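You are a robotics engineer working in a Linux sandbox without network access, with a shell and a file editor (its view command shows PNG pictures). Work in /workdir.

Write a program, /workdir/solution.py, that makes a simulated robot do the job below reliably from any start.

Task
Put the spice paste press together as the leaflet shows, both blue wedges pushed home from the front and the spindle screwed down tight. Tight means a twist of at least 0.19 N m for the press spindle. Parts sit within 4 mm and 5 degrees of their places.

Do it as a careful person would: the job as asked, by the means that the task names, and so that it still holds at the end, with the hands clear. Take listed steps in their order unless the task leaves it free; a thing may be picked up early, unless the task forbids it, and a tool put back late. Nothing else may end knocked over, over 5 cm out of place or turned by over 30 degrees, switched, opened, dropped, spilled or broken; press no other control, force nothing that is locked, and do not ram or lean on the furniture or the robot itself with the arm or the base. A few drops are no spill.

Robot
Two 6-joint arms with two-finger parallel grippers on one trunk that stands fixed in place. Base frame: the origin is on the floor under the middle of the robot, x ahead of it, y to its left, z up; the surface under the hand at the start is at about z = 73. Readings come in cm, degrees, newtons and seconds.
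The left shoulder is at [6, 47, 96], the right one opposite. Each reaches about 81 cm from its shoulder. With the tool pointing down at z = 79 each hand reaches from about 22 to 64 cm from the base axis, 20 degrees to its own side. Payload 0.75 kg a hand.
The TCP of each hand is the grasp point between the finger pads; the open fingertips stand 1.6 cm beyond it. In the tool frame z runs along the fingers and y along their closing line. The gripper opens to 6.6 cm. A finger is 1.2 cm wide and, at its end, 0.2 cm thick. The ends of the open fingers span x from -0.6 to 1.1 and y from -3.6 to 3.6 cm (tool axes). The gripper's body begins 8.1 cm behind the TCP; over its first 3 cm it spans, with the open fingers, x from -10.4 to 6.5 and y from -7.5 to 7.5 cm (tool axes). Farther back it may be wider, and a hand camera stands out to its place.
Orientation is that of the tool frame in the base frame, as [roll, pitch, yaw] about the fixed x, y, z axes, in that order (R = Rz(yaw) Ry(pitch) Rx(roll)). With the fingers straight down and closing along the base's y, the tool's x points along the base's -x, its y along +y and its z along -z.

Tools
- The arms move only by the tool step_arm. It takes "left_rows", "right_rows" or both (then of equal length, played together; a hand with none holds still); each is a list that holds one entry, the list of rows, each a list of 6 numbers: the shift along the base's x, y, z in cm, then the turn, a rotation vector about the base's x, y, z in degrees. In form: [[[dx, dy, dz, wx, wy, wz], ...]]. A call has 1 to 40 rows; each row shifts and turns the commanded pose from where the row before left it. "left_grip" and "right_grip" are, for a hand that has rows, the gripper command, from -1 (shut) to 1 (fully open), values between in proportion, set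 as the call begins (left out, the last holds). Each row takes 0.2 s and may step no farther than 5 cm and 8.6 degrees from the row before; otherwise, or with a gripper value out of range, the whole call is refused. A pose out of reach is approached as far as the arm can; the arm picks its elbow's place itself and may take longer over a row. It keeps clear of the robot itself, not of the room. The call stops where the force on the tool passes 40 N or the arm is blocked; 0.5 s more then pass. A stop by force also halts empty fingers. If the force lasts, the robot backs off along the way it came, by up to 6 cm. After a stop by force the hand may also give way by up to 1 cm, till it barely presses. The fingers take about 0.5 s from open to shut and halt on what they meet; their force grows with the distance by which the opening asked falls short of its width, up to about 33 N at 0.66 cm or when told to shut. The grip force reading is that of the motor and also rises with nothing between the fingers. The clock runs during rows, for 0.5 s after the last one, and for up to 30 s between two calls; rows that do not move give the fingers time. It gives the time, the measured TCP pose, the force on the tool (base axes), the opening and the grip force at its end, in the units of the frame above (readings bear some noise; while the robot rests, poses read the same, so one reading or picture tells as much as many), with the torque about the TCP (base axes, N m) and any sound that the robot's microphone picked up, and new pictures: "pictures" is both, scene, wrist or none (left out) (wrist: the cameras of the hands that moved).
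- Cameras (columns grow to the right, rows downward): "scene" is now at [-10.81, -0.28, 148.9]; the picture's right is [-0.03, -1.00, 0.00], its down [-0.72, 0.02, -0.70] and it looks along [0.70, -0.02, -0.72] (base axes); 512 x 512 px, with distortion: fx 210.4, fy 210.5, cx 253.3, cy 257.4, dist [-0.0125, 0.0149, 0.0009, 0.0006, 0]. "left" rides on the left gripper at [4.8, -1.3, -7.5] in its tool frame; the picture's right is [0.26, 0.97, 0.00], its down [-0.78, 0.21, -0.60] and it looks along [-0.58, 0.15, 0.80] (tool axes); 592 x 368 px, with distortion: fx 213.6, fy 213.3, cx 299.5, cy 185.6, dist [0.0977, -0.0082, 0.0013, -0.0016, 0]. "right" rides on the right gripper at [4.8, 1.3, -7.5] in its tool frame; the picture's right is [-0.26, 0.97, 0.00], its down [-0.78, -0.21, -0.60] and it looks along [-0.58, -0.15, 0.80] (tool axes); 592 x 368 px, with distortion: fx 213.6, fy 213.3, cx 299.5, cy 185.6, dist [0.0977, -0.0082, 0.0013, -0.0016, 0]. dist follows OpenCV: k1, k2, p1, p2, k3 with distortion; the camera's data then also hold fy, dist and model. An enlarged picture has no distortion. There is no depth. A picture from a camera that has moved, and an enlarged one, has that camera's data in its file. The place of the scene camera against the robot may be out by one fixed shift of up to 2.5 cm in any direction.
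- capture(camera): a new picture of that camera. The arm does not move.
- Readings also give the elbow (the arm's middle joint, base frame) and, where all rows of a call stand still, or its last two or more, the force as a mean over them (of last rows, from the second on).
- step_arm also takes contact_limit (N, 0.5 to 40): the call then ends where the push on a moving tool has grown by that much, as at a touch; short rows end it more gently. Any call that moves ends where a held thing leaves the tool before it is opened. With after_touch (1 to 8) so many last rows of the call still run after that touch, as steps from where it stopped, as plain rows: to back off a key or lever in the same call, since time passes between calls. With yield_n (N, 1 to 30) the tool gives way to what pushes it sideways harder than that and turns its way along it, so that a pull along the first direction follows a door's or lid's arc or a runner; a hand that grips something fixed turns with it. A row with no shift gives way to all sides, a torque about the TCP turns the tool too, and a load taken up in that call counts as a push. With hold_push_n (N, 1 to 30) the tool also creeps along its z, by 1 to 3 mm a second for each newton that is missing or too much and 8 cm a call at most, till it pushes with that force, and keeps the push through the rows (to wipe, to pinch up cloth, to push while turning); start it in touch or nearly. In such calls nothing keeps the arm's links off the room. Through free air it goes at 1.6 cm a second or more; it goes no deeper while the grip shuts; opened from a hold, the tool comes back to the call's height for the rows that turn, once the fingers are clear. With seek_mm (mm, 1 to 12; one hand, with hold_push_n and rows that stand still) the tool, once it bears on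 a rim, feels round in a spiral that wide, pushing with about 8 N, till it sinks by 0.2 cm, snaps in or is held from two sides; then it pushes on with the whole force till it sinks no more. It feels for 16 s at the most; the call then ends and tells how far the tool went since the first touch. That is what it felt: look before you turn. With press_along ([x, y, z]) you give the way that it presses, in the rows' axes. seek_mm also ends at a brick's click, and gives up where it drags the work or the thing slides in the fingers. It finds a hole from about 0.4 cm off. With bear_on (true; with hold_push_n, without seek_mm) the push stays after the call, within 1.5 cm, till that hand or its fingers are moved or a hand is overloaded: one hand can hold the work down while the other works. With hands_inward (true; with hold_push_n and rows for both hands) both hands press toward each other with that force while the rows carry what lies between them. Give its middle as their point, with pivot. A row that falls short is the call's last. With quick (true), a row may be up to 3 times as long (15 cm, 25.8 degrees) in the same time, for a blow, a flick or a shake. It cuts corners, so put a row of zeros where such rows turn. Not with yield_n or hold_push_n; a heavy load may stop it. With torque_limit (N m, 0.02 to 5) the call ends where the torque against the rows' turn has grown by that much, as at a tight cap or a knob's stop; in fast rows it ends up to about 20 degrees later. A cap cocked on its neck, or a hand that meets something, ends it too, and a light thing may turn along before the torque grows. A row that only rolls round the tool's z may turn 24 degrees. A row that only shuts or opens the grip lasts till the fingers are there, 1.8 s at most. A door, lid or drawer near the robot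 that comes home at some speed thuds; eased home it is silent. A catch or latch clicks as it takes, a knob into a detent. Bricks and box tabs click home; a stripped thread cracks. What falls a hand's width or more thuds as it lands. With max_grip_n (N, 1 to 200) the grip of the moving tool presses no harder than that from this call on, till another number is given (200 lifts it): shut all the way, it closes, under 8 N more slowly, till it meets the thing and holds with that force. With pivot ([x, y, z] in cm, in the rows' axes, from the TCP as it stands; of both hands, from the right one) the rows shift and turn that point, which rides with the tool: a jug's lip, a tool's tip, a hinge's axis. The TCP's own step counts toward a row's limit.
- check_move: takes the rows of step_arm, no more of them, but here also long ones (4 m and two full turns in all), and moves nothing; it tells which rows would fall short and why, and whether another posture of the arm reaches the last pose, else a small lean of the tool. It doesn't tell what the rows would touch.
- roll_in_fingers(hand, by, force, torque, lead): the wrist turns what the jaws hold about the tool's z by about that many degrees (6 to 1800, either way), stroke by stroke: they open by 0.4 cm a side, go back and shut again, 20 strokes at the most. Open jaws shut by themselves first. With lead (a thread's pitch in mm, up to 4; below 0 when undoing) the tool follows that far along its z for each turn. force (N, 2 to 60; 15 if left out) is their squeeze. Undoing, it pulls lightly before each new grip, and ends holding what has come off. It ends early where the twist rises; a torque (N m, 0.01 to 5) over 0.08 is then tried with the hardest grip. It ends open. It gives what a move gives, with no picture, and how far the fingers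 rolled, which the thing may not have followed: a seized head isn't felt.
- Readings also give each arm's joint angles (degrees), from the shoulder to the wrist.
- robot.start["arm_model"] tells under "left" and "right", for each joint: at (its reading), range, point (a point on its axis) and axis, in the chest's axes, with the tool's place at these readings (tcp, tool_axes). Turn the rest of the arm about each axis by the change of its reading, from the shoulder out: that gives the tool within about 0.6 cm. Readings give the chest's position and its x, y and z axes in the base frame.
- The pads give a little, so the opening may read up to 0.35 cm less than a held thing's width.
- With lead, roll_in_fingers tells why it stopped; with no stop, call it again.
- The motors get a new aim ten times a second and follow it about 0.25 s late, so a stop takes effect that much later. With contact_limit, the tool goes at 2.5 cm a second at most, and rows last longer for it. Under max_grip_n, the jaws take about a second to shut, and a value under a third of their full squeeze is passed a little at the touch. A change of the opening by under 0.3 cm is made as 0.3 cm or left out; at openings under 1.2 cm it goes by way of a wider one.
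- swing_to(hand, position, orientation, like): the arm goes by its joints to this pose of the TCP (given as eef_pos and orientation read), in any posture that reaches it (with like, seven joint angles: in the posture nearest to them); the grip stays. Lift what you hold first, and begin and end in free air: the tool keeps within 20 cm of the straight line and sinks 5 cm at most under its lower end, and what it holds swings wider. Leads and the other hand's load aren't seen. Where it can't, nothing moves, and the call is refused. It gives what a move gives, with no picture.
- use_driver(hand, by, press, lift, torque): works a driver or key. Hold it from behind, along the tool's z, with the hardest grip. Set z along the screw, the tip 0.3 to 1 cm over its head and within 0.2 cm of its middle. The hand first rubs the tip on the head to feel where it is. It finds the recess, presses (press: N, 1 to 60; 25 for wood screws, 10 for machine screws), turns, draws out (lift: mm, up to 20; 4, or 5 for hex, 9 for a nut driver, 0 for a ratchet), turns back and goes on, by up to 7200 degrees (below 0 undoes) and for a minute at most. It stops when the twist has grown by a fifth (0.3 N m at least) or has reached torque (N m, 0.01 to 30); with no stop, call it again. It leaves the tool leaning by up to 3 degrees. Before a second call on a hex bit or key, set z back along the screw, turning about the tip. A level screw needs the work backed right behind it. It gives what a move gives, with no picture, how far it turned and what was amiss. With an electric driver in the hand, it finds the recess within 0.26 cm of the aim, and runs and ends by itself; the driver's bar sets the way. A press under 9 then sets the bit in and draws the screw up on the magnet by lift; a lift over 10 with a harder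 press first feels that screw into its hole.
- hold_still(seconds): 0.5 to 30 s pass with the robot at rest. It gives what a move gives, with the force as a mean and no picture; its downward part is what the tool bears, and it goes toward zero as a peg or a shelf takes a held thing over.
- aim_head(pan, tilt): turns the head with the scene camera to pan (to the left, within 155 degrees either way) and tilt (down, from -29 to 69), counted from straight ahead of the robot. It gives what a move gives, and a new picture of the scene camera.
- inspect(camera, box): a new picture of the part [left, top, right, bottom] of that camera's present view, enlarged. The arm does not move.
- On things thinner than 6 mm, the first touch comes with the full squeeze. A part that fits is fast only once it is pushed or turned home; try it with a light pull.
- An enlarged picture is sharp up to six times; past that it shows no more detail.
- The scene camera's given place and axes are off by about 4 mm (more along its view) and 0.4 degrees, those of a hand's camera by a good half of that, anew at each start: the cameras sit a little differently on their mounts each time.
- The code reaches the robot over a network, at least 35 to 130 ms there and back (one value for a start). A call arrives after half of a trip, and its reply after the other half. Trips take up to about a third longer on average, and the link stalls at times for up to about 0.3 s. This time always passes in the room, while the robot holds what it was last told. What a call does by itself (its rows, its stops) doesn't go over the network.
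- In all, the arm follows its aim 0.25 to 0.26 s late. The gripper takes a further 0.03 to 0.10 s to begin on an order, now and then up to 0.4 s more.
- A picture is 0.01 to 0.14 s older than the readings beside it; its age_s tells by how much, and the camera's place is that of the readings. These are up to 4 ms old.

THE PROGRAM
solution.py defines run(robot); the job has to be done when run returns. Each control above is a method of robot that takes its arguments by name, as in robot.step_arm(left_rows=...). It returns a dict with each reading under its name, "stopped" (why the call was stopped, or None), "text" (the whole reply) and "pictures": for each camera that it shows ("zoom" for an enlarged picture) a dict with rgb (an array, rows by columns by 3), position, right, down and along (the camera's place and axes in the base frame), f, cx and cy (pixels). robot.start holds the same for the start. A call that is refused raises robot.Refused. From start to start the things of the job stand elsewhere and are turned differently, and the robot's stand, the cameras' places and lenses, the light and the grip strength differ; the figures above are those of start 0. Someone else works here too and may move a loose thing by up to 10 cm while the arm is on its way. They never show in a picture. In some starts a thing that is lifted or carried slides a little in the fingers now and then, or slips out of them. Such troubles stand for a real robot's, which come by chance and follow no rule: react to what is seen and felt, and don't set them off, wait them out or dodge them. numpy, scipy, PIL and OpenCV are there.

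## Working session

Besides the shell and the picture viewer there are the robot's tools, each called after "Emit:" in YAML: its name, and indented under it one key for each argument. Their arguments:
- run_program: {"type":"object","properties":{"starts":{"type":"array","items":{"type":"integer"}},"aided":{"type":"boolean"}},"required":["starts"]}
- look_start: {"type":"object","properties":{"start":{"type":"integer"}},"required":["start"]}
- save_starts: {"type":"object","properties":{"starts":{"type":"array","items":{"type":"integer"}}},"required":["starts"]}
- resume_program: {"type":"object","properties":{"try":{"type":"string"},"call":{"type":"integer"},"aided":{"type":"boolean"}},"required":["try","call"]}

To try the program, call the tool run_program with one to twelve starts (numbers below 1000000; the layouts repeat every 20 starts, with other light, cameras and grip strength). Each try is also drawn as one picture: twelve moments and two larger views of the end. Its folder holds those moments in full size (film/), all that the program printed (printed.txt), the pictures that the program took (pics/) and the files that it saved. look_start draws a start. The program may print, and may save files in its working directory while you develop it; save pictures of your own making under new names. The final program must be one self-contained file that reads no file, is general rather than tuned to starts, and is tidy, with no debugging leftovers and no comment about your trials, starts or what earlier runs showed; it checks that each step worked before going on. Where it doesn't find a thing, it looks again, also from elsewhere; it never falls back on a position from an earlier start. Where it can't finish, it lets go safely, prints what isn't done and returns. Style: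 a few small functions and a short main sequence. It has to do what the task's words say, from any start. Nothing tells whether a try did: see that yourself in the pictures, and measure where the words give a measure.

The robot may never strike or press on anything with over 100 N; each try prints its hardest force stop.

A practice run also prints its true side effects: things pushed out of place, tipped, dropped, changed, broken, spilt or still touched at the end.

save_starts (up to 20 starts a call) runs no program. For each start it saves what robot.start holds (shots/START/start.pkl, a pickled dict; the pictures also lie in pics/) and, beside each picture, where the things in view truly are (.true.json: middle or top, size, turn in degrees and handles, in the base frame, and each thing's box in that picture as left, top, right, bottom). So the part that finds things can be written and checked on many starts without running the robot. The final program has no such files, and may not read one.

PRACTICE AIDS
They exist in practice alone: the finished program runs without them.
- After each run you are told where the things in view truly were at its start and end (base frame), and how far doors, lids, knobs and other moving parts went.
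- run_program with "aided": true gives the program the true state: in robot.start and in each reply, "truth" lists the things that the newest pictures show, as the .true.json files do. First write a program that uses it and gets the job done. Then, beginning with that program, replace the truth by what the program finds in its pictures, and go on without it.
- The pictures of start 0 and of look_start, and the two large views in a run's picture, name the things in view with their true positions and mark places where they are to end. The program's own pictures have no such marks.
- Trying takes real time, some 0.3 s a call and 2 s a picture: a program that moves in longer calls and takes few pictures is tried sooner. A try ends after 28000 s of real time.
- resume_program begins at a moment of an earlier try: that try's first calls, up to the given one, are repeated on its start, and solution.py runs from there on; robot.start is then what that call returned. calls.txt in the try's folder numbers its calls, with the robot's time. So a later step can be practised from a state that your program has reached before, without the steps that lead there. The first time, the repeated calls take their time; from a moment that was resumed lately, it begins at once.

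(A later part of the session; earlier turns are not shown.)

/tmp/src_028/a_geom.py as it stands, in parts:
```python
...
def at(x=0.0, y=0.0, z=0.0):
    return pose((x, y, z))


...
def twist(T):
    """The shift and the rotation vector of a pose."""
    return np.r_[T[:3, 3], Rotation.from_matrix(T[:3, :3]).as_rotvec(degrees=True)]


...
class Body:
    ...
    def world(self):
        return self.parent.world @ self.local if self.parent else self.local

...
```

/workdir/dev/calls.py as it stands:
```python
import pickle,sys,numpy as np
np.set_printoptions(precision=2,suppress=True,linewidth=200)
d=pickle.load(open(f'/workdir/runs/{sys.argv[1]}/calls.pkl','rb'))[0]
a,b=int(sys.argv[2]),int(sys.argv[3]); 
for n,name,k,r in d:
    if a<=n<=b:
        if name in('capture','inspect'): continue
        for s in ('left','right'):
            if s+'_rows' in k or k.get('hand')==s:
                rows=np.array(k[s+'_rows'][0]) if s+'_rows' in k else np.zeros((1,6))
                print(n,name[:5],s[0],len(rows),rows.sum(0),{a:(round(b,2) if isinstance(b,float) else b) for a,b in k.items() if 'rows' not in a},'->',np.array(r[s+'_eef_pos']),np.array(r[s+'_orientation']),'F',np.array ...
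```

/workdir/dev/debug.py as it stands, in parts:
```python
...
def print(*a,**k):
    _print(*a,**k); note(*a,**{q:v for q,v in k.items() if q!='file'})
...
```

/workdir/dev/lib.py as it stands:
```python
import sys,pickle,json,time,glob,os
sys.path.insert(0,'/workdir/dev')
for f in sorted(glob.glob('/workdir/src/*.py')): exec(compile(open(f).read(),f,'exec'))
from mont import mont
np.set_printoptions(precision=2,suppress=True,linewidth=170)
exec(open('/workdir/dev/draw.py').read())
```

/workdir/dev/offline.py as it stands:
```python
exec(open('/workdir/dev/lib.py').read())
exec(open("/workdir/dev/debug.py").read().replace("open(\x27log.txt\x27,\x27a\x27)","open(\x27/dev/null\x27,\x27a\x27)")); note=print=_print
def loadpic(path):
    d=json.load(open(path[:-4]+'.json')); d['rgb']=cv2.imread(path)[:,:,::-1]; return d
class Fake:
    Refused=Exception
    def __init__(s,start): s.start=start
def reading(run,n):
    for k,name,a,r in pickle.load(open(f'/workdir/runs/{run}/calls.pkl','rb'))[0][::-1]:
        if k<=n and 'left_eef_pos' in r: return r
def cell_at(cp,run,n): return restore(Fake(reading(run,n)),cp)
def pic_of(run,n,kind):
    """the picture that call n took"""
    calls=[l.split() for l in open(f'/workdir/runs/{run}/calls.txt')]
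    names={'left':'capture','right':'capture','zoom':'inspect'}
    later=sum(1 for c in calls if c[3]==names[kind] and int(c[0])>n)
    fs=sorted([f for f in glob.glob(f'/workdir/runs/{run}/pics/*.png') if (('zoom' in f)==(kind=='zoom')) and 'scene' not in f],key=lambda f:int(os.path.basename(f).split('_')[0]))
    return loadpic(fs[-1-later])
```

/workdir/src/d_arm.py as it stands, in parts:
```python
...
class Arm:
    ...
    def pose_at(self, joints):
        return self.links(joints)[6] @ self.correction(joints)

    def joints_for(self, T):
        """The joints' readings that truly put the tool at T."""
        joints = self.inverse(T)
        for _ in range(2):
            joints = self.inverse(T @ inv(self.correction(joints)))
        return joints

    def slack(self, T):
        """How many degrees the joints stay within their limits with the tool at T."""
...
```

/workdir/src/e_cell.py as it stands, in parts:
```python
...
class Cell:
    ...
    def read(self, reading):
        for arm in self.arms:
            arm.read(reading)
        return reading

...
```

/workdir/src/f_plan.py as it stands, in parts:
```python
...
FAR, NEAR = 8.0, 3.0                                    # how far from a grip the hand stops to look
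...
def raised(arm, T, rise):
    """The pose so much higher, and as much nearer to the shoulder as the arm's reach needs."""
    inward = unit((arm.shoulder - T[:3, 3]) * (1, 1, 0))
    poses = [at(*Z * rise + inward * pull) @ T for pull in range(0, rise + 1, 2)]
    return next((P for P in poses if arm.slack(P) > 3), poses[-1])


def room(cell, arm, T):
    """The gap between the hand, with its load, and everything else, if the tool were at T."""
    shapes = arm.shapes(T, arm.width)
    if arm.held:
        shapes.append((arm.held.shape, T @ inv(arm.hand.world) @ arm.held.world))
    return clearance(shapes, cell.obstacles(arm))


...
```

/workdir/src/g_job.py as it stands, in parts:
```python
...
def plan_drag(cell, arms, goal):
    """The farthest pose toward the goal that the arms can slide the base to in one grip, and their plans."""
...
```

```bash
cd /workdir; for s in 8 10 11 13; do echo "-- $s"; awk '/mounted beam/{p=1} /picked spindle/{p=0} p' runs/033_start$s/log.txt | grep -E "grip|push|wedge|seat|align \[-4.2|slipp" | cut -c1-170 | head -48; done
```

```text
-- 8
grip wedge left at [-1.68  0.    2.33] x [-0.92  0.   -0.38] z [ 0.38  0.   -0.92] q [-29.  42.  89.  23.  30. -45.] [-69.  52.  43.  23.  76. -70.] cost 2.15
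== picked wedge: call 131 t=358s
  align [-4.21  0.    4.85]: out 0.05 off 0.08 [-0.05 -0.    0.08 -0.31  0.04 -0.16]
  align [-4.21  0.    1.75]: out -0.09 off 0.03 [ 0.09  0.01 -0.02 -0.3  -0.08  0.17]
  align [-4.21  0.    0.85]: out 0.04 off 0.06 [-0.04  0.    0.06 -0.23  0.02 -0.  ]
  push [-3.01  0.    0.15]: out 3.23 off 0.12 [-3.19 -0.12  0.43 -0.21  9.07 -0.  ] [-7.9 17.8  0.1]
  push [-2.23  0.    0.  ]: out 2.31 off 0.08 [-2.31 -0.08  0.06 -0.29  0.29  0.26] [  5.9 -17.8  -1. ]
  push [-1.31  0.    0.  ]: out 1.31 off 0.12 [-1.31 -0.09  0.08 -0.12 -0.07  0.05] [-7.  14.7  0.3]
  push [-0.31  0.    0.  ]: out 0.47 off 0.18 [-0.47 -0.14  0.11 -0.12 -0.03 -0.04] [-8.1 16.9 -0.4]
  push [0.53 0.   0.  ]: out 0.30 off 0.17 [-0.3  -0.15  0.09  0.19  0.51 -0.12] [-12.9  23.3   2.2]
  push [0.7 0.3 0.3]: out 0.32 off 0.09 [-0.32 -0.02  0.13 -0.05  0.96 -0.49] [-11.4  19.9  -0.8]
  push [ 0.68 -0.3  -0.3 ]: out 0.32 off 0.25 [-0.32 -0.19  0.09  0.06  0.55 -1.1 ] [-14.7  26.    4. ]
  push [ 0.68  0.3  -0.3 ]: out 0.32 off 0.18 [-0.32 -0.12  0.11 -0.38  0.32 -0.78] [-13.6  19.7   3.6]
  push [ 0.68 -0.3   0.3 ]: out 0.31 off 0.22 [-0.3  -0.16  0.14  0.55  0.8  -0.5 ] [-16.   28.6   1.4]
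  align [-4.22 -0.02  0.85]: out -0.11 off 0.04 [ 0.11  0.04 -0.02  0.29 -0.01 -0.08]
  push [-3.02 -0.02  0.15]: out 3.14 off 0.19 [-3.1  -0.15  0.38 -0.29  9.69  0.09] [-8.8 18.3 -0.6]
  push [-2.14  0.    0.  ]: out 2.15 off 0.07 [-2.15 -0.07  0.04 -0.25  0.25  0.29] [  7.3 -21.2   0.3]
  push [-1.15  0.    0.  ]: out 1.15 off 0.10 [-1.15 -0.06  0.08 -0.42  0.05  0.17] [-6.6 17.8 -1.9]
  push [-0.15  0.    0.  ]: out 0.28 off 0.17 [-0.28 -0.15  0.1  -0.51  0.21  0.08] [-8.2 20.4 -1.5]
  push [0.72 0.   0.  ]: out 0.29 off 0.18 [-0.29 -0.16  0.08 -0.08  0.84 -0.28] [-12.8  17.9   2.8]
  push [0.71 0.3  0.3 ]: out 0.30 off 0.20 [-0.3  -0.13  0.18 -0.17  0.74 -0.41] [-13.7  21.5  -1.1]
  push [ 0.7 -0.3 -0.3]: out 0.30 off 0.23 [-0.3  -0.18  0.08 -0.11  0.57 -0.81] [-15.9  28.    4.1]
  push [ 0.7  0.3 -0.3]: out 0.28 off 0.19 [-0.28 -0.15  0.09 -0.82  0.44 -0.52] [-10.4  15.2   4. ]
  push [ 0.72 -0.3   0.3 ]: out 0.28 off 0.23 [-0.28 -0.15  0.18  0.29  0.88 -0.5 ] [-15.7  27.2   0.7]
  push [-2.97  0.01  0.15]: out 3.03 off 0.22 [-2.99  0.03  0.26 -0.28  9.43 -0.1 ] [-7.2 19.2 -1.6]
  push [-2.03  0.    0.  ]: out 2.05 off 0.06 [-2.04  0.03 -0.03  0.17  0.15  0.2 ] [  8.7 -23.1   0.6]
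  push [-1.05  0.    0.  ]: out 1.29 off 0.08 [-1.29 -0.07 -0.   -0.11  0.1  -0.16] [-7.3 13.   0.2]
  push [-0.29  0.    0.  ]: out 1.28 off 0.17 [-1.28 -0.15 -0.01  0.17  0.67 -0.31] [-13.8  24.2  -0.7]
  push [-0.28  0.3   0.3 ]: out 0.82 off 0.06 [-0.82  0.04  0.09 -0.11  0.63 -0.73] [-8.2 17.8 -2.9]
  push [0.18 0.3  0.3 ]: out 0.33 off 0.09 [-0.33  0.03  0.12 -0.2   0.62 -0.7 ] [-3.8  2.9  0.1]
  push [0.67 0.3  0.3 ]: out 0.29 off 0.10 [-0.29 -0.04  0.11  0.05  1.05 -0.75] [-12.1  20.8  -1.2]
  push [ 0.71 -0.3  -0.3 ]: out 0.27 off 0.20 [-0.26 -0.16  0.04  0.    0.93 -0.69] [-16.1  26.5   4. ]
  push [ 0.73  0.3  -0.3 ]: out 0.27 off 0.17 [-0.27 -0.14  0.06 -0.44  0.62 -0.57] [-12.9  19.8   3.2]
  push [ 0.73 -0.3   0.3 ]: out 0.24 off 0.16 [-0.24 -0.13  0.07  0.65  1.16 -0.43] [-11.8  18.    2. ]
wedge:3     look@260 l [0.69/1271] [0.74/787] d[-0.02 -0.13 -0.01  0.02 -0.07  0.16] s[0.15 0.35]
  seat 0.76
== mounted wedge: call 260 t=629s
grip wedge left at [-1.65  0.    2.25] x [-0.99  0.   -0.13] z [ 0.13  0.   -0.99] q [-31.  53.  65.   6.  56. -33.] [-55.  21.  97.   9.  59. -62.] cost 1.85
== picked wedge: call 272 t=645s
  align [-4.21  0.    4.85]: out 0.07 off 0.20 [-0.07  0.1   0.16 -0.01 -0.17  0.21]
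  align [-4.21  0.    1.75]: out -0.06 off 0.11 [ 0.06  0.05 -0.1  -0.06  0.01 -0.13]
  align [-4.21  0.    0.85]: out -0.11 off 0.05 [ 0.11 -0.03 -0.03  0.31  0.05 -0.04]
  push [-3.01  0.    0.15]: out 3.22 off 0.37 [-3.18 -0.1   0.1  -0.1   8.83  0.08] [-5.9  7.7  0.2]
  push [-2.22  0.    0.  ]: out 2.64 off 0.14 [-2.64 -0.11 -0.07 -0.09  0.56  0.23] [  5.1 -10.1  -5.4]
  push [-1.64  0.    0.  ]: out 1.89 off 0.16 [-1.89 -0.12 -0.09 -0.22  0.33  0.04] [-4.8  6.2  1.2]
  push [-0.89  0.    0.  ]: out 1.32 off 0.14 [-1.32 -0.13 -0.05 -0.25  0.24  0.07] [-8.1  8.1  2.1]
  push [-0.32  0.    0.  ]: out 0.69 off 0.13 [-0.69 -0.13  0.01 -0.26  0.24  0.15] [-6.7  8.5  1.5]
  push [0.31 0.   0.  ]: out 0.15 off 0.12 [-0.15 -0.12  0.01  0.01  0.44  0.15] [-9.4  8.9  3.7]
-- 10
grip wedge left at [-2.34  0.    2.11] x [0.97 0.   0.26] z [ 0.26  0.   -0.97] q [-24.  34. 104.  13.  27. 144.] [-67.  55.  36.  14.  83. 109.] cost 2.29
== picked wedge: call 125 t=313s
  align [-4.21  0.    4.85]: out -0.08 off 0.61 [ 0.08  0.23 -0.57  0.39 -0.05 -0.05]
  align [-4.21  0.    4.85]: out -0.14 off 0.37 [ 0.15 -0.3   0.15 -1.92 -1.04 -0.11]
  align [-4.21  0.    4.85]: out 0.05 off 0.24 [-0.05  0.19 -0.17  0.18 -0.01 -0.37]
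  align [-4.21  0.    1.75]: out 0.06 off 0.26 [-0.06 -0.08  0.24 -0.27 -0.1  -0.23]
  align [-4.21  0.    1.75]: out 0.08 off 0.16 [-0.08  0.05  0.15 -0.06  0.07  0.13]
  align [-4.21  0.    0.85]: out -0.00 off 0.12 [ 0.   -0.02 -0.11 -0.04  0.07 -0.15]
  push [-3.01  0.    0.15]: out 3.98 off 0.33 [-3.93 -0.18  0.27 -0.21 10.23 -0.67] [-14.   20.4  -1.6]
  align [-4.22 -0.02  0.85]: out 0.06 off 0.25 [-0.05  0.04  0.23 -0.19 -0.29 -0.16]
  align [-4.22 -0.02  0.85]: out 0.03 off 0.05 [-0.03  0.04  0.03 -0.16 -0.01 -0.1 ]
  push [-3.02 -0.02  0.15]: out 3.22 off 0.54 [-3.17  0.08 -0.    0.68 10.36  0.37] [-9.7 19.3 -2.7]
  push [-2.22  0.    0.  ]: out 2.55 off 0.28 [-2.55  0.02 -0.22  0.54  1.2  -0.6 ] [  5.2 -14.7  -4.2]
  push [-1.55  0.    0.  ]: out 1.91 off 0.27 [-1.91  0.01 -0.22  0.16  0.9  -0.52] [-0.4 -4.4  1.3]
  push [-0.91  0.    0.  ]: out 1.44 off 0.05 [-1.44  0.07 -0.03  0.25  0.24 -0.85] [-10.7  21.7  -3.2]
  push [-0.44  0.    0.  ]: out 0.98 off 0.02 [-0.98  0.04 -0.    0.61  0.33 -0.81] [-9.8 21.7 -1.5]
  push [0.02 0.   0.  ]: out 0.56 off 0.05 [-0.55  0.05  0.03  0.64 -0.29 -0.92] [-10.8  21.6  -2.4]
  push [0.44 0.   0.  ]: out 0.11 off 0.08 [-0.1  -0.01 -0.03  0.26  0.02 -1.14] [-11.3  21.8  -1.9]
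wedge:2     look@201 l [0.76/843] [0.76/783] d[-0.02 -0.05 -0.02  0.01  0.07 -0.08] s[0.16 0.39]
  seat 0.74
== mounted wedge: call 201 t=441s
grip wedge left at [-1.65  0.    2.2 ] x [-1.  0.  0.] z [ 0.  0. -1.] q [-27.  43.  83.  -1.  52. -26.] [-51.  21.  96.  -1.  61. -53.] cost 1.60
== picked wedge: call 215 t=468s
  align [-4.21  0.    4.85]: out -0.04 off 0.15 [ 0.05 -0.03  0.13 -0.21 -0.18  0.17]
  align [-4.21  0.    1.75]: out 0.05 off 0.22 [-0.05  0.14 -0.16  0.08  0.14 -0.04]
  align [-4.21  0.    0.85]: out 0.00 off 0.10 [-0.    0.08 -0.05 -0.03  0.09 -0.12]
  push [-3.01  0.    0.15]: out 3.24 off 0.31 [-3.2   0.06  0.18  0.09  9.5  -0.01] [-9.1  8.1  0.6]
  push [-2.24  0.    0.  ]: out 2.53 off 0.12 [-2.52  0.06 -0.07 -0.01  0.86 -0.43] [  6.6 -10.   -4.7]
  push [-1.53  0.    0.  ]: out 2.06 off 0.12 [-2.05  0.06 -0.06  0.23  0.92 -0.46] [-6.2  5.2  1.2]
  push [-1.06  0.    0.  ]: out 1.64 off 0.07 [-1.64  0.05 -0.01  0.11  1.01 -0.47] [-6.8  3.9 -0.1]
  push [-0.64  0.    0.  ]: out 1.14 off 0.14 [-1.13  0.06 -0.09  0.03  0.9  -0.42] [-9.5  6.6  1.1]
  push [-0.14  0.    0.  ]: out 0.70 off 0.13 [-0.7   0.06 -0.07  0.47  1.   -0.46] [-7.   4.4  0.3]
  push [0.3 0.  0. ]: out -0.00 off 0.13 [ 0.    0.08 -0.09  0.31  0.6  -0.48] [-8.1  7.4  0.1]
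wedge:1     look@259 l [0.73/750] [0.74/1020] d[ 0.03  0.01  0.   -0.02 -0.04  0.04] s[0.15 0.35]
  seat 0.77
== mounted wedge: call 259 t=546s
grip spindle left at [0.32 0.   6.53] x [-0.92  0.   -0.38] z [ 0.38  0.   -0.92] q [-21.  50.  62.   9.  46. -26.] [-63.  30.  79.  22.  62. -74.] cost 0.45
-- 11
grip wedge left at [-2.32  0.    2.07] x [0.92 0.   0.38] z [ 0.38  0.   -0.92] q [-28.  42.  90.  22.  29. 136.] [-70.  56.  36.  22.  80. 111.] cost 2.41
== picked wedge: call 113 t=304s
  align [-4.21  0.    4.85]: out -0.09 off 0.64 [ 0.09  0.31 -0.53  0.58  0.48 -0.02]
  align [-4.21  0.    4.85]: out 0.12 off 0.70 [-0.12  0.07  0.69 -0.57 -0.   -0.2 ]
  align [-4.21  0.    4.85]: out 0.06 off 0.35 [-0.06  0.08  0.34 -0.13  0.01  0.03]
  align [-4.21  0.    1.75]: out 0.11 off 0.30 [-0.1   0.01  0.27 -0.26 -0.51  0.2 ]
  align [-4.21  0.    1.75]: out 0.06 off 0.08 [-0.06 -0.03  0.08 -0.13  0.08  0.01]
  align [-4.21  0.    0.85]: out 0.07 off 0.16 [-0.06 -0.    0.16 -0.12  0.05 -0.17]
  align [-4.21  0.    0.85]: out 0.05 off 0.07 [-0.05  0.06  0.02 -0.13 -0.09  0.05]
  push [-3.01  0.    0.15]: out 3.04 off 0.20 [-3.    0.03  0.3  -0.14  9.68 -0.25] [-6.1 16.5 -1.4]
  push [-2.04  0.    0.  ]: out 2.20 off 0.06 [-2.2  -0.04  0.02 -0.2   0.44 -0.41] [  5.3 -14.4  -1.3]
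  push [-1.2  0.   0. ]: out 1.23 off 0.10 [-1.23  0.01  0.1  -0.07  0.13 -0.3 ] [-8.  20.4 -1.6]
  push [-0.23  0.    0.  ]: out 0.21 off 0.09 [-0.21 -0.01  0.1  -0.03  0.21 -0.23] [-8.3 20.  -1.3]
wedge:1     look@168 l [0.72/545] [0.76/546] d[-0.06 -0.02 -0.02 -0.06  0.27  0.02] s[0.15 0.36]
  seat 0.63
== mounted wedge: call 168 t=403s
grip wedge left at [-1.65  0.    2.25] x [-0.99  0.   -0.13] z [ 0.13  0.   -0.99] q [-30.  52.  65.   5.  56. -31.] [-53.  22.  95.   8.  59. -54.] cost 1.85
== picked wedge: call 181 t=428s
  align [-4.21  0.    4.85]: out 0.04 off 0.14 [-0.04  0.07 -0.11  0.33  0.27  0.06]
  align [-4.21  0.    1.75]: out 0.00 off 0.03 [-0.    0.01  0.    0.14 -0.13  0.31]
  align [-4.21  0.    0.85]: out -0.00 off 0.05 [ 0.01  0.03 -0.04  0.22 -0.08  0.26]
  push [-3.01  0.    0.15]: out 3.32 off 0.29 [-3.28 -0.11  0.24  0.14  9.75  0.15] [-9.   8.5  2.1]
  push [-2.32  0.    0.  ]: out 2.42 off 0.09 [-2.42 -0.04 -0.03 -0.33  0.69 -0.5 ] [ 5.2 -9.8 -3.9]
  push [-1.42  0.    0.  ]: out 1.48 off 0.14 [-1.48 -0.06 -0.09 -0.16  0.26 -0.69] [-6.1  8.3  0. ]
  push [-0.48  0.    0.  ]: out 1.12 off 0.15 [-1.12 -0.08 -0.06 -0.1   0.65 -0.65] [-14.5  11.8   4.4]
  push [-0.12  0.    0.  ]: out 0.16 off 0.15 [-0.16 -0.08 -0.05 -0.35  0.69 -0.84] [-4.1  2.2  2.9]
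wedge:1     look@217 l [0.65/563] [0.78/884] d[ 0.05 -0.01 -0.09 -0.06 -0.18  0.  ] s[0.14 0.34]
  seat 0.74
== mounted wedge: call 217 t=499s
grip spindle left at [ 0.   -0.28  6.61] x [ 0.    0.79 -0.61] z [ 0.   -0.61 -0.79] q [-20.  58.  52. -12.  34.  20.] [-47.  26.  90. -40.  43.  71.] cost 1.12
-- 13
grip wedge left at [-1.65  0.    2.2 ] x [-1.  0.  0.] z [ 0.  0. -1.] q [-33.  49.  72.   4.  60. -33.] [-35.  24. 127.   4.  30. -35.] cost 1.60
grip wedge left at [-1.65  0.    2.2 ] x [-1.  0.  0.] z [ 0.  0. -1.] q [-33.  49.  72.   4.  60. -33.] [ -31.   32.  109.    5.   40. -122.] cost 1.60
grip wedge left at [-1.65  0.    2.2 ] x [-1.  0.  0.] z [ 0.  0. -1.] q [-33.  49.  72.   4.  60. -33.] [-22.  20. 135.   4.  26. -21.] cost 1.61
grip wedge left at [-1.66  0.    2.11] x [-0.97  0.    0.26] z [-0.26  0.   -0.97] q [-30.  60.  52.  -3.  82. -28.] [ -45.   67.   39.   -7.   66. -131.] cost 3.37
grip wedge right at [-2.3   0.    2.03] x [0.87 0.   0.5 ] z [ 0.5   0.   -0.87] q [ 42.  61.  54.  31.  46. 119.] [ 63.  21. 103. -36.  44. -97.] cost 2.99
grip wedge right at [-2.3   0.    2.03] x [0.87 0.   0.5 ] z [ 0.5   0.   -0.87] q [ 42.  61.  54.  31.  46. 119.] [ 63.  21. 103. -36.  44. -97.] cost 2.99
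== picked wedge: call 167 t=443s
  align [-4.21  0.    4.85]: out 0.08 off 0.34 [-0.08  0.05  0.33  0.26 -0.17  0.11]
  align [-4.21  0.    1.75]: out 0.06 off 0.24 [-0.05  0.06  0.2   0.31 -0.59  0.08]
  align [-4.21  0.    0.85]: out -0.05 off 0.06 [0.05 0.02 0.07 0.24 0.23 0.09]
  push [-3.01  0.    0.15]: out 3.14 off 0.61 [-3.09 -0.03 -0.07 -0.48 10.51 -0.21] [-5.5 -7.5  1. ]
  push [-2.14  0.    0.  ]: out 2.20 off 0.23 [-2.19 -0.03 -0.19  0.55  0.65 -0.06] [ 4.   8.  -3.8]
  push [-1.2  0.   0. ]: out 1.22 off 0.11 [-1.21  0.08 -0.08  0.23 -0.22  0.15] [ -8.5 -10.8   5.2]
  push [-0.22  0.    0.  ]: out 0.58 off 0.07 [-0.58  0.06 -0.06 -0.04 -0.36 -0.12] [-10.8 -12.3   6.3]
  push [0.42 0.   0.  ]: out 0.60 off 0.07 [-0.59  0.07 -0.06 -0.19 -0.05 -0.9 ] [-17.2 -14.7  10.6]
  push [0.4 0.3 0.3]: out 0.58 off 0.07 [-0.58  0.06 -0.04 -0.53  0.42 -1.83] [-14.3 -17.    5.9]
  push [ 0.42 -0.3  -0.3 ]: out 0.52 off 0.06 [-0.51  0.08 -0.07  0.09 -0.44 -0.81] [-17.3 -16.9  12. ]
  push [ 0.48  0.3  -0.3 ]: out 0.24 off 0.08 [-0.23  0.06 -0.08 -0.36  0.01 -1.49] [-15.7 -18.8  10.2]
wedge:1     look@221 r [0.75/1162] [0.75/625] d[-0.04  0.01  0.02 -0.02  0.26  0.  ] s[0.14 0.34]
  seat 0.42
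  seat 0.42 free 0.77 [-0.61  0.06  0.13  0.48 -1.13 -3.38]
Looking again: the wedge is not on its seat
grip wedge right at [-2.35  0.    2.2 ] x [1. 0. 0.] z [ 0.  0. -1.] q [  51.   30.   82.    0.   67. -135.] [  51.   31.   79.    1.   69. -139.] cost 1.59
== picked wedge: call 243 t=626s
gone: ['base', 'wedge']
gone: ['base', 'wedge']
gone: ['base', 'wedge']
gone: ['base', 'wedge']
```

```bash
cd /workdir; for s in 9 12; do echo "-- $s"; awk '/mounted beam/{p=1} /picked spindle/{p=0} p' runs/033_start$s/log.txt | grep -E "grip|push|wedge|seat|align \[-4.2.*0.85|slipp" | cut -c1-150 | head -44; done; grep -v "look@" runs/033_start13/log.txt | head -24 | cut -c1-220
```

```text
-- 9
grip wedge left at [-2.25  0.    1.95] x [0.71 0.   0.71] z [ 0.71  0.   -0.71] q [-30.  35. 120. 125.  27.  31.] [-77.  55.  47.  47.  76.  89.] cost
== picked wedge: call 120 t=307s
  align [-4.21  0.    0.85]: out -0.10 off 0.07 [ 0.1  -0.05  0.06 -0.25  0.13  0.1 ]
  push [-3.01  0.    0.15]: out 3.07 off 0.39 [-3.03 -0.02  0.11 -0.12  9.81  0.05] [-4.5 14.7 -0.4]
  push [-2.07  0.    0.  ]: out 2.19 off 0.12 [-2.18  0.01 -0.1  -0.22  0.26  0.57] [-0.5 -2.3  3.3]
  push [-1.19  0.    0.  ]: out 1.98 off 0.16 [-1.98 -0.13 -0.1  -0.43 -0.03  0.07] [-5.9  2.1  5.3]
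  push [-0.98  0.3   0.3 ]: out 1.37 off 0.15 [-1.37  0.11 -0.07 -0.18  0.72 -0.15] [-5.8 14.9 -1.5]
  push [-0.37  0.3   0.3 ]: out 0.72 off 0.12 [-0.72  0.11 -0.   -0.33  0.45  0.  ] [-1.1 -4.4 -2.7]
  push [0.28 0.3  0.3 ]: out 0.70 off 0.08 [-0.7  -0.03  0.03 -0.43  0.09 -0.92] [-7.7  5.6 -1.5]
  push [ 0.3 -0.3 -0.3]: out 0.69 off 0.13 [-0.69 -0.08  0.04 -0.25 -0.18 -0.79] [-15.2  27.2   6.5]
  push [ 0.31  0.3  -0.3 ]: out 0.68 off 0.10 [-0.68 -0.07  0.04 -0.42 -0.27 -0.28] [-9.7 15.   3.8]
  push [ 0.32 -0.3   0.3 ]: out 0.68 off 0.09 [-0.68 -0.05  0.08  0.36  0.08  0.28] [-13.5  27.8   1.9]
  align [-4.22 -0.02  0.85]: out 0.06 off 0.09 [-0.06 -0.01  0.08 -0.11  0.05 -0.66]
  push [-3.02 -0.02  0.15]: out 3.33 off 0.23 [-3.28 -0.1   0.34 -0.36 10.41 -0.28] [-8.4 20.9  2.3]
  push [-2.33  0.    0.  ]: out 2.38 off 0.18 [-2.38 -0.13 -0.11 -0.07  0.36  0.14] [-2.7 11.8  2.9]
  push [-1.38  0.    0.  ]: out 1.73 off 0.18 [-1.73 -0.12 -0.1  -0.41  0.21 -0.4 ] [  1.6 -21.1  -1.3]
  push [-0.73  0.    0.  ]: out 1.10 off 0.07 [-1.1  -0.07 -0.03 -0.48 -0.07  0.02] [-4.4 13.8  3.5]
  push [-0.1  0.   0. ]: out 0.69 off 0.07 [-0.68 -0.06  0.03 -0.47 -0.39  0.16] [-6.9  9.1  3.5]
  push [0.31 0.   0.  ]: out 0.68 off 0.10 [-0.68 -0.08  0.04 -0.36 -0.33 -0.07] [-13.   26.    2.7]
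  push [0.32 0.3  0.3 ]: out 0.68 off 0.06 [-0.67 -0.03  0.02 -0.18  0.09 -0.64] [-10.1  21.4   0.6]
  push [ 0.32 -0.3  -0.3 ]: out 0.69 off 0.16 [-0.68 -0.09  0.05 -0.33 -0.12 -1.07] [-14.1  27.5   4.5]
  push [ 0.31  0.3  -0.3 ]: out 0.67 off 0.06 [-0.66  0.01  0.04 -0.43 -0.26 -0.65] [-10.3  21.9   3.5]
  push [ 0.33 -0.3   0.3 ]: out 0.67 off 0.09 [-0.67 -0.07  0.06  0.23  0.18  0.14] [-13.5  28.8   1.3]
  push [-2.97  0.01  0.15]: out 3.03 off 0.26 [-2.99 -0.12  0.29 -0.5  10.16  0.12] [-3.2  5.   4. ]
  push [-2.03  0.    0.  ]: out 2.03 off 0.26 [-2.03 -0.1   0.32 -0.29  1.55 -0.03] [-0.3 14.7 -7.5]
  push [-1.03  0.    0.  ]: out 1.33 off 0.14 [-1.33 -0.08  0.16 -0.01  1.07 -0.08] [-3.6  8.   4. ]
  push [-0.33  0.    0.  ]: out 0.67 off 0.11 [-0.67 -0.07  0.14 -0.02  0.93  0.05] [-6.6 17.7  3.1]
  push [0.33 0.   0.  ]: out 0.67 off 0.09 [-0.67 -0.06  0.12  0.17  1.03  0.05] [-10.8  16.5   6.4]
  push [0.33 0.3  0.3 ]: out 0.68 off 0.17 [-0.68 -0.08  0.2  -0.33  1.22 -0.32] [-5.4 -4.2  1.1]
  push [ 0.32 -0.3  -0.3 ]: out 0.69 off 0.12 [-0.69 -0.08  0.11  0.14  0.93 -0.46] [-15.2  25.1   6.9]
  push [ 0.31  0.3  -0.3 ]: out 0.68 off 0.13 [-0.68 -0.08  0.08 -0.61  0.62 -0.73] [-12.4  24.1   4.6]
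  push [ 0.32 -0.3   0.3 ]: out 0.68 off 0.13 [-0.68 -0.07  0.06  0.5   0.55 -0.92] [-7.8 -4.8  7.9]
  align [-4.26  0.03  0.85]: out -0.08 off 0.58 [ 0.1   0.34 -0.54  0.35 -0.97 -0.62]
  align [-4.26  0.03  0.85]: out -0.07 off 1.01 [ 0.07  0.44 -0.93  0.07 -0.02 -0.63]
  align [-4.26  0.03  0.85]: out -0.33 off 1.38 [ 0.35  0.76 -1.22 -0.51 -1.02 -0.78]
  slipped 0.51 0.65 [-0.11 -0.04 -0.34 -2.99 12.27  1.25]
  push [-3.06  0.03  0.15]: out 3.85 off 1.00 [-3.81  0.46  0.85 -1.52 -1.75 -2.82] [ -2.3 -10.   -0.1]
  slipped 0.51 0.67 [ 0.14 -0.05 -0.22 -0.52  7.98  0.88]
  push [-2.98 -0.08  0.15]: out 3.41 off 2.21 [-3.36  2.17  0.01  0.04  9.89 -0.33] [-1.6  3.6  1.9]
  slipped 0.39 0.53 [ 0.59 -0.08 -0.44 -1.34  5.31  2.23]
  push [-2.41  0.    0.  ]: out 2.54 off 1.40 [-2.45  1.58 -0.28  0.25 -4.62 -3.54] [ 0.1 -4.3 -0.7]
  push [-1.54  0.    0.  ]: out 1.48 off 2.35 [-1.4   1.58  1.6  -1.07 -5.04 -3.09] [ 0.4 -5.4 -3.9]
  push [-0.48  0.    0.  ]: out 1.11 off 2.13 [-1.04  1.99  0.86 -0.86 -4.1  -3.38] [-5.9  8.7  0.7]
  push [-0.11  0.    0.  ]: out 1.04 off 1.92 [-0.96  1.72  0.91 -1.61 -4.37 -3.88] [-2.3 -6.3  3.3]
-- 12
grip wedge left at [-1.68  0.    2.33] x [-0.92  0.   -0.38] z [ 0.38  0.   -0.92] q [-31.  36. 102.  28.  25. -55.] [-70.  55.  38.  21.  79. -73.] c
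Looking again: the wedge is not where it was
gone: ['wedge']
wedge 1.49 grip wedge left at [-1.68  0.    2.33] x [-0.92  0.   -0.38] z [ 0.38  0.   -0.92] q [-26.  45.  84.  19.  32. -43.] [-70.  54.  39.  21.  
== picked wedge: call 136 t=357s
  align [-4.21  0.    0.85]: out 0.07 off 0.15 [-0.07  0.01  0.14  0.2  -0.14 -0.15]
  align [-4.21  0.    0.85]: out -0.04 off 0.10 [ 0.04  0.09 -0.04  0.04  0.15  0.06]
  push [-3.01  0.    0.15]: out 3.11 off 0.41 [-3.08  0.01 -0.01 -0.27  7.9   0.41] [-8.7 20.6 -0.4]
  push [-2.11  0.    0.  ]: out 2.06 off 0.20 [-2.06  0.03 -0.12 -0.1   1.58 -0.54] [ 2.9 -5.8 -4.9]
  push [-1.06  0.    0.  ]: out 1.05 off 0.17 [-1.05 -0.02 -0.11  0.03  0.95 -0.73] [-7.2 20.1 -0.3]
  push [-0.05  0.    0.  ]: out 0.35 off 0.16 [-0.34 -0.06 -0.09 -0.06  1.19 -0.36] [-9.7 20.6  0.7]
  push [0.65 0.   0.  ]: out 0.36 off 0.21 [-0.35 -0.1  -0.09  0.33  1.82 -0.06] [-16.6  29.5   2.9]
  push [0.64 0.3  0.3 ]: out 0.36 off 0.23 [-0.35 -0.06 -0.11  0.28  2.07 -0.6 ] [-13.9  23.8  -1. ]
  push [ 0.64 -0.3  -0.3 ]: out 0.33 off 0.25 [-0.33 -0.11 -0.12  0.12  1.71 -0.67] [-16.6  29.6   5.2]
  push [ 0.67  0.3  -0.3 ]: out 0.34 off 0.23 [-0.33 -0.11 -0.11 -0.07  1.59 -0.48] [-15.8  26.6   4.5]
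  push [ 0.66 -0.3   0.3 ]: out 0.35 off 0.18 [-0.34 -0.11  0.05  0.74  2.54 -0.87] [-15.4  25.9   2.5]
  align [-4.22 -0.02  0.85]: out -0.05 off 0.45 [ 0.05  0.34 -0.29  0.96 -0.28  0.25]
  slipped 0.55 0.75 [ 0.09 -0.17 -0.16  0.1  -6.63 -0.58]
  align [-4.22 -0.02  0.85]: out 0.10 off 0.81 [-0.02 -0.1   0.52  0.18 -5.57  0.17]
  slipped 0.50 0.72 [  0.31  -0.02  -0.18  -0.3  -11.76   0.14]
  align [-4.22 -0.02  0.85]: out 0.26 off 1.15 [ -0.05   0.22   0.53   0.18 -11.91  -0.35]
  slipped 0.49 0.73 [  0.61  -0.01  -0.08  -1.23 -23.01   0.1 ]
  push [-3.02 -0.02  0.15]: out 3.86 off 2.00 [ -3.61   1.64   0.44   0.73 -14.15  -0.1 ] [-5.7  9.9  0.2]
  push [-2.97  0.01  0.15]: out 5.79 off 4.55 [-5.75  4.38 -0.71  0.08  9.63  0.08] [ 0.4 -1.2 -4.2]
  align [-4.26  0.03  0.85]: out 2.15 off 4.44 [-2.15  4.12 -1.63  0.51  0.94 -0.08]
  align [-4.26  0.03  0.85]: out 2.17 off 4.05 [-2.16  3.92 -1.08 -0.3  -0.38 -0.18]
  align [-4.26  0.03  0.85]: out 2.24 off 4.17 [-2.24  4.03 -1.04 -0.04 -0.03  0.13]
  push [-3.06  0.03  0.15]: out 5.93 off 5.51 [-5.88  4.83 -2.08  0.85 10.65  0.29] [-1.1  0.  -3.8]
  push [-2.98 -0.08  0.15]: out 5.86 off 4.58 [-5.82  4.48 -0.4  -0.58 10.05  0.14] [-1.1  0.2  1.7]
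  push [-2.97  0.09  0.15]: out 5.92 off 5.32 [-5.87  4.88 -1.57  0.72 10.59  0.1 ] [ 7.1 -9.4 -0.9]
  push [-3.11 -0.06  0.15]: out 6.79 off 3.98 [-6.74  4.    0.48 -0.65  9.68 -0.53] [ 1.2 -1.6 -1.6]
  push [-2.87 -0.02  0.15]: out 6.30 off 3.81 [-6.25  3.82  1.41 -2.74  8.97 -3.01] [-0.9 -1.1 -4.6]
  push [-3.11  0.12  0.15]: out 6.22 off 4.52 [-6.16  3.38  3.64 -6.27  7.62 -6.46] [ 0.8  0.5 -5.1]
  align [-4.21 -0.18  0.85]: out 2.69 off 5.37 [-2.59  3.33  4.24 -7.78 -3.27 -8.68]
  align [-4.21 -0.18  0.85]: out 2.80 off 5.60 [-2.69  3.21  4.59 -8.58 -3.4  -9.49]
  align [-4.21 -0.18  0.85]: out 2.81 off 5.93 [ -2.69   3.12   5.01  -9.25  -3.83 -10.3 ]
  push [-3.01 -0.18  0.15]: out 5.74 off 4.75 [-5.71  3.82  3.27 -3.7   7.24 -2.04] [-4.3  4.   0.5]
Looking again: the wedge did not go in
== picked wedge: call 384 t=766s
  align [-4.21  0.    0.85]: out 2.36 off 4.58 [-2.36  4.3  -1.55  0.67  0.42 -0.04]
  align [-4.21  0.    0.85]: out 2.18 off 4.49 [-2.18  4.17 -1.63  0.07  0.04  0.25]
  align [-4.21  0.    0.85]: out 2.35 off 4.60 [-2.35  4.4  -1.34  0.38  0.18 -0.16]
  push [-3.01  0.    0.15]: out 5.81 off 4.66 [-5.77  4.63  0.09 -0.29  9.78  0.2 ] [-3.   3.2  0. ]
  align [-4.22 -0.02  0.85]: out 2.39 off 4.18 [-2.38  4.16 -0.47 -0.51 -0.49 -0.14]
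camera left [ 4.65 -1.04 -7.33] 0.55
camera right [ 4.86  1.07 -7.21] 0.5
base 1.22 board 1.58 board 1.55 mould 1.38 spind 1.26 beam 1.42 red b 1.32 red b 1.31 black 1.33 black 1.33 wedge 1.47 wedge 1.46 press 1.13 long  1.17 short 1.1 
== surveyed: call 8 t=81s
grip base left at [0.   9.7  6.17] x [ 0.    0.87 -0.5 ] z [ 0.   -0.5  -0.87] q [-33.  53.  62. -32.  52.  74.] [-46.  31. 107. -48.  28.  84.] cost 0.60
grip base right at [  0.3  -10.     5.47] x [-0.87  0.   -0.5 ] z [ 0.5   0.   -0.87] q [ 44.  46.  79. -34.  38.  67.] [ 62.  30. 110. -50.  35. 103.] cost 0.60
   !! call 34 step_arm ['stopped in row 17 (right hand): the held thing left the tool; the commanded pose is now the measured one']
Looking again: stopped in row 17 (right hand): the held thing left the tool
== lost: call 38 t=156s
gone: []
grip base left at [ 0.3  10.    5.47] x [-0.87  0.   -0.5 ] z [ 0.5   0.   -0.87] q [-66.  40.  91.  41.  49. -99.] [ -63.   34.  103.   45.   44. -102.] cost 0.60
slid [(array([-0.36, -0.75,  0.11, -0.18, -0.16, -1.5 ]), 2.21, array([  2.8, -17.3, -11. ]))]
  base off [-0.41 -0.74 -0.    0.   -0.   -1.75]
== slid: call 67 t=238s
grip beam right at [ 0.   -0.35  2.3 ] x [0. 1. 0.] z [ 0.  0. -1.] q [ 12.  49.  70.   1.  59. -73.] [ 58.  49.  50.   1.  80. 144.] cost 1.40
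closed 3.98 4.0
== picked beam: call 83 t=270s
  align [0.   0.   6.55]: out 0.00 off 0.12 [-0.08  0.04 -0.04 -0.18 -0.14  0.14]
  align [0.   0.   5.45]: out -0.08 off 0.11 [-0.01  0.09 -0.09 -0.01 -0.1  -0.18]
  align [0.   0.   4.55]: out 0.09 off 0.15 [-0.08  0.09  0.05  0.17  0.19 -0.21]
  align [0.   0.   4.55]: out 0.01 off 0.13 [-0.04 -0.09 -0.05 -0.23  0.17 -0.22]
  align [0.   0.   4.55]: out 0.14 off 0.08 [-0.04 -0.06  0.11 -0.12  0.16 -0.02]
  push [0.  0.  3.5]: out 3.57 off 0.07 [-0.06  0.    3.48 -0.41  0.1   0.07] [ 6.3 12.   0.6]
  push [0.   0.   2.57]: out 2.23 off 0.02 [ 0.01  0.02  2.21  0.07  0.32 -0.04] [ 6.7 11.3 -0.2]
```

```bash
cd /workdir; ls runs/033_start8 runs/033_start8/film | head -40 | tr '\n' ' '; python3 -c "
import cv2
a=cv2.imread('runs/033_start8/film.png'); print(a.shape)
h=a.shape[0]; b=a[int(h*0.5):]; print(b.shape); cv2.imwrite('/tmp/a.jpg',cv2.resize(b,None,fx=0.8,fy=0.8,interpolation=cv2.INTER_AREA))"
```

```text
runs/033_start8: calls.pkl calls.txt cp0008.pkl cp0023.pkl cp0068.pkl cp0080.pkl cp0114.pkl cp0131.pkl cp0260.pkl cp0272.pkl cp0313.pkl cp0325.pkl cp0354.pkl cp0386.pkl film film.png log.txt look0012.jpg look0014.jpg look0019.jpg look0023.jpg look0045.jpg look0048.jpg look0053.jpg look0057.jpg look0059.jpg look0061.jpg look0073.jpg look0075.jpg look0077.jpg look0080.jpg look0084.jpg look0087.jpg look0090.jpg look0093.jpg look0096.jpg look0099.jpg look0102.jpg look0105.jpg (1000, 1280, 3)
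(500, 1280, 3)
```

View /tmp/a.jpg

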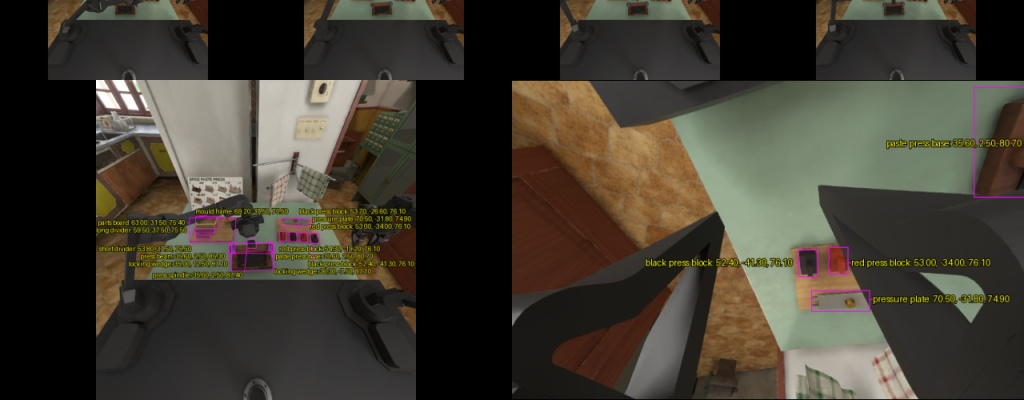

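```bash
cd /workdir; cat > /tmp/a.py <<'EOF'
exec(open('/workdir/dev/offline.py').read())
cell=cell_at('runs/033_start8/cp0386.pkl','033_start8',386)
arm=cell.arms[0]
print(twist(cell.base.world), twist(arm.hand.world), arm.joints, room(cell,arm,arm.hand.world))
goal,plans=plan_drag(cell,cell.arms,cell.home)
_,G,w,_=plans[0]
T=cell.base.world@G@at(z=-FAR); print(twist(T),arm.joints_for(T),room(cell,arm,T))
for up in (0,4,8,12,16):
  for down in (0,4,8,12,16):
    P=[arm.hand.world,raised(arm,arm.hand.world,up),raised(arm,T,down),T]
    print(up,down,[round(arm.slack(p)) for p in P[1:3]],arm.joints_for(P[2]).round(),[round(min(room(cell,arm,arm.pose_at(j)) for j in np.linspace(arm.joints_for(A),arm.joints_for(B),12)),1) for A,B in zip(P,P[1:])])
EOF
python3 /tmp/a.py 2>&1 | cut -c1-200; python3 dev/calls.py 033_start13 30 36 | cut -c1-230;  python3 dev/calls.py 033_start11 303 306 | cut -c1-230; python3 dev/calls.py 033_start9 548 553 | cut -c1-230
```

```text
[35.28  1.58 73.    0.   -0.    3.71] [ 35.97   2.32  96.04 172.47  15.55   0.12] [-54.91  33.59  60.31  -1.37  80.31 116.02] 3.0
grip base left at [ 0.25 10.    5.55] x [-0.71  0.   -0.71] z [ 0.71  0.   -0.71] q [ -68.   35.  111.   76.   44. -131.] [-44.  51.  75.  64.  34. -91.] cost 0.90
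grip base right at [  0.25 -10.     5.55] x [-0.71  0.   -0.71] z [ 0.71  0.   -0.71] q [ 65.  37. 105. -69.  41. 129.] [ 45.  54.  67. -51.  38.  91.] cost 0.94
[ 29.23  11.21  84.2   -4.37 134.94   1.81] [ -75.82   24.44  115.04   65.3    51.11 -125.42] 1.9622617754908767
0 0 [34, 39] [ -76.   24.  115.   65.   51. -125.] [3.0, np.float64(-0.5), np.float64(2.0)]
0 4 [34, 42] [ -76.   19.  114.   61.   54. -118.] [3.0, np.float64(0.7), np.float64(1.6)]
0 8 [34, 46] [ -76.   14.  112.   57.   58. -111.] [3.0, np.float64(1.6), np.float64(1.5)]
0 12 [34, 51] [ -76.   10.  109.   54.   63. -105.] [3.0, np.float64(2.7), np.float64(1.4)]
0 16 [34, 55] [-76.   7. 105.  51.  67. -98.] [3.0, 3.0, np.float64(1.2)]
4 0 [29, 39] [ -76.   24.  115.   65.   51. -125.] [3.0, np.float64(-0.5), np.float64(2.0)]
4 4 [29, 42] [ -76.   19.  114.   61.   54. -118.] [3.0, np.float64(0.9), np.float64(1.6)]
4 8 [29, 46] [ -76.   14.  112.   57.   58. -111.] [3.0, np.float64(2.2), np.float64(1.5)]
4 12 [29, 51] [ -76.   10.  109.   54.   63. -105.] [3.0, 3.0, np.float64(1.4)]
4 16 [29, 55] [-76.   7. 105.  51.  67. -98.] [3.0, 3.0, np.float64(1.2)]
8 0 [18, 39] [ -76.   24.  115.   65.   51. -125.] [3.0, np.float64(-0.4), np.float64(2.0)]
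8 4 [18, 42] [ -76.   19.  114.   61.   54. -118.] [3.0, np.float64(1.0), np.float64(1.6)]
8 8 [18, 46] [ -76.   14.  112.   57.   58. -111.] [3.0, np.float64(2.2), np.float64(1.5)]
8 12 [18, 51] [ -76.   10.  109.   54.   63. -105.] [3.0, 3.0, np.float64(1.4)]
8 16 [18, 55] [-76.   7. 105.  51.  67. -98.] [3.0, 3.0, np.float64(1.2)]
12 0 [16, 39] [ -76.   24.  115.   65.   51. -125.] [3.0, np.float64(-0.2), np.float64(2.0)]
12 4 [16, 42] [ -76.   19.  114.   61.   54. -118.] [3.0, np.float64(1.1), np.float64(1.6)]
12 8 [16, 46] [ -76.   14.  112.   57.   58. -111.] [3.0, np.float64(2.2), np.float64(1.5)]
12 12 [16, 51] [ -76.   10.  109.   54.   63. -105.] [3.0, 3.0, np.float64(1.4)]
12 16 [16, 55] [-76.   7. 105.  51.  67. -98.] [3.0, 3.0, np.float64(1.2)]
16 0 [11, 39] [ -76.   24.  115.   65.   51. -125.] [3.0, np.float64(-0.1), np.float64(2.0)]
16 4 [11, 42] [ -76.   19.  114.   61.   54. -118.] [3.0, np.float64(1.2), np.float64(1.6)]
16 8 [11, 46] [ -76.   14.  112.   57.   58. -111.] [3.0, np.float64(2.2), np.float64(1.5)]
16 12 [11, 51] [ -76.   10.  109.   54.   63. -105.] [3.0, 3.0, np.float64(1.4)]
16 16 [11, 55] [-76.   7. 105.  51.  67. -98.] [3.0, 3.0, np.float64(1.2)]
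30 step_ r 3 [-0.13 -0.34 -0.32 -0.52  0.17 -0.05] {} -> [ 52.07 -12.6   78.48] [176.6  29.8 175.2] F [-3.1  2.4  2.2] w 4.39 
31 step_ r 3 [ 0.21  0.03  0.17  0.1  -0.31 -0.05] {} -> [ 52.21 -12.64  78.53] [176.7  30.2 175.4] F [-7.  -2.1  0.4] w 4.39 
33 step_ l 1 [0 0 0 0 0 0] {'left_grip': -1.0, 'right_grip': -1.0} -> [51.45  6.14 78.36] [179.8  25.9  87.5] F [ 5.9 -3.   1.4] w 2.59 
33 step_ r 1 [0 0 0 0 0 0] {'left_grip': -1.0, 'right_grip': -1.0} -> [ 52.32 -12.91  78.52] [177.3  30.2 175.8] F [-7.9 -3.3  0.3] w 2.19 
34 step_ l 17 [-18.06   0.14   1.33  -2.    -1.06  -1.76] {} -> [33.72  6.89 78.44] [-179.9   26.4   87.8] F [ 1.7 -2.1 -0.9] w 2.75 stopped in row 17 (right hand): the held thing left the tool; the commanded pose is now the measu
34 step_ r 17 [-18.43   0.65   0.16   0.99   0.28  -0.52] {} -> [ 34.53 -12.55  78.65] [176.7  30.4 174.7] F [-0.3 -0.3 -0.5] w 0.0 stopped in row 17 (right hand): the held thing left the tool; the commanded pose is now the measur
35 step_ l 4 [ 0.29 -0.57  0.71 -0.86 -2.17  0.15] {} -> [33.89  6.75 78.39] [179.3  26.5  88.4] F [1.6 2.4 2.5] w 2.71 
35 step_ r 4 [ 0.67  0.26  0.57  0.78 -0.53 -0.63] {} -> [ 34.96 -12.4   78.93] [176.4  30.5 174.2] F [-1.7 -1.  -0.8] w 0.0 
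36 step_ l 1 [0 0 0 0 0 0] {'left_grip': 0.22, 'right_grip': -0.61} -> [34.05  6.78 78.4 ] [178.4  26.3  87.3] F [ 2.2  2.3 -2.1] w 4.0 
36 step_ r 1 [0 0 0 0 0 0] {'left_grip': 0.22, 'right_grip': -0.61} -> [ 34.91 -12.32  78.91] [176.2  30.4 174.1] F [-2.6  0.5 -0.1] w 1.3 
304 step_ l 1 [0 0 0 0 0 0] {'left_grip': -1.0, 'right_grip': -1.0} -> [37.29 11.75 78.46] [177.9  45.7 176.3] F [-5.5  6.9  6. ] w 2.18 
304 step_ r 1 [0 0 0 0 0 0] {'left_grip': -1.0, 'right_grip': -1.0} -> [36.29 -9.48 77.77] [174.6  41.5 168.5] F [ 2.7  7.3 -1.4] w 2.18 
305 step_ l 19 [20.82  0.14  0.51  0.55 -0.81  0.88] {} -> [37.91 11.68 78.49] [177.5  45.7 176.4] F [ 5.3 -3.8 -2.3] w 2.18 stopped in row 6 (left hand): the force on the tool passed its limit at 40 N (the readings are from after
305 step_ r 19 [21.09 -0.52 -1.44 -0.04  0.01  2.37] {} -> [37.3  -9.58 77.63] [174.9  41.6 169. ] F [10.4  9.7  0.6] w 2.18 stopped in row 6 (left hand): the force on the tool passed its limit at 40 N (the readings are from after
306 step_ l 4 [ 0.19 -0.5   0.01 -3.17 -0.22  3.58] {} -> [37.77 11.67 78.49] [178.8  45.8 179.1] F [-3.2  8.8  2.2] w 2.22 
306 step_ r 4 [ 0.29  0.63  0.41  1.13  0.07 -0.83] {} -> [37.11 -9.55 77.66] [175.   41.2 168.4] F [ 2.1 -8.5 -0.1] w 2.18 
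548 step_ r 4 [ 0.33  0.13  1.16  0.68 -0.92 -0.09] {} -> [36.21 -3.61 79.97] [174.3  37.5 -88. ] F [-4.2 -3.6 -1. ] w 4.77 
550 step_ l 1 [0 0 0 0 0 0] {'left_grip': -1.0, 'right_grip': -1.0} -> [33.51 14.48 79.79] [-178.5   29.7   95.4] F [-2.1  0.9 -1.4] w 3.32 
550 step_ r 1 [0 0 0 0 0 0] {'left_grip': -1.0, 'right_grip': -1.0} -> [36.19 -3.59 79.99] [174.4  37.5 -88. ] F [ 1.3  1.4 -0.5] w 2.79 
551 step_ l 18 [18.2   1.88 -1.16  2.33  1.73 -6.88] {} -> [51.7  16.05 79.67] [-177.8   28.4   87.9] F [-21.5  10.4   9.6] w 3.26 
551 step_ r 18 [15.78  0.46 -1.07 -1.09  1.03 -8.06] {} -> [51.45 -2.35 79.88] [172.9  36.9 -96.4] F [-22.  -14.6   7.1] w 2.77 
552 step_ l 5 [ 0.08 -0.89  1.4  -0.86 -1.22 -1.29] {} -> [51.79 16.1  79.71] [-177.6   28.1   87.9] F [-17.1  11.2   0. ] w 3.26 
552 step_ r 5 [-0.57  0.8   1.14  0.57  0.18  0.41] {} -> [51.48 -2.35 79.92] [172.6  36.9 -96.7] F [-12.1  -9.8   1.9] w 2.77 
553 step_ l 1 [0 0 0 0 0 0] {'left_grip': 0.38, 'right_grip': 0.23} -> [51.79 15.93 79.76] [-177.8   28.3   88. ] F [-3.5  5.2  0.5] w 4.55 
553 step_ r 1 [0 0 0 0 0 0] {'left_grip': 0.38, 'right_grip': 0.23} -> [51.51 -2.36 79.96] [172.6  36.9 -96.9] F [-8.5 -5.9  1.6] w 4.07 
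```

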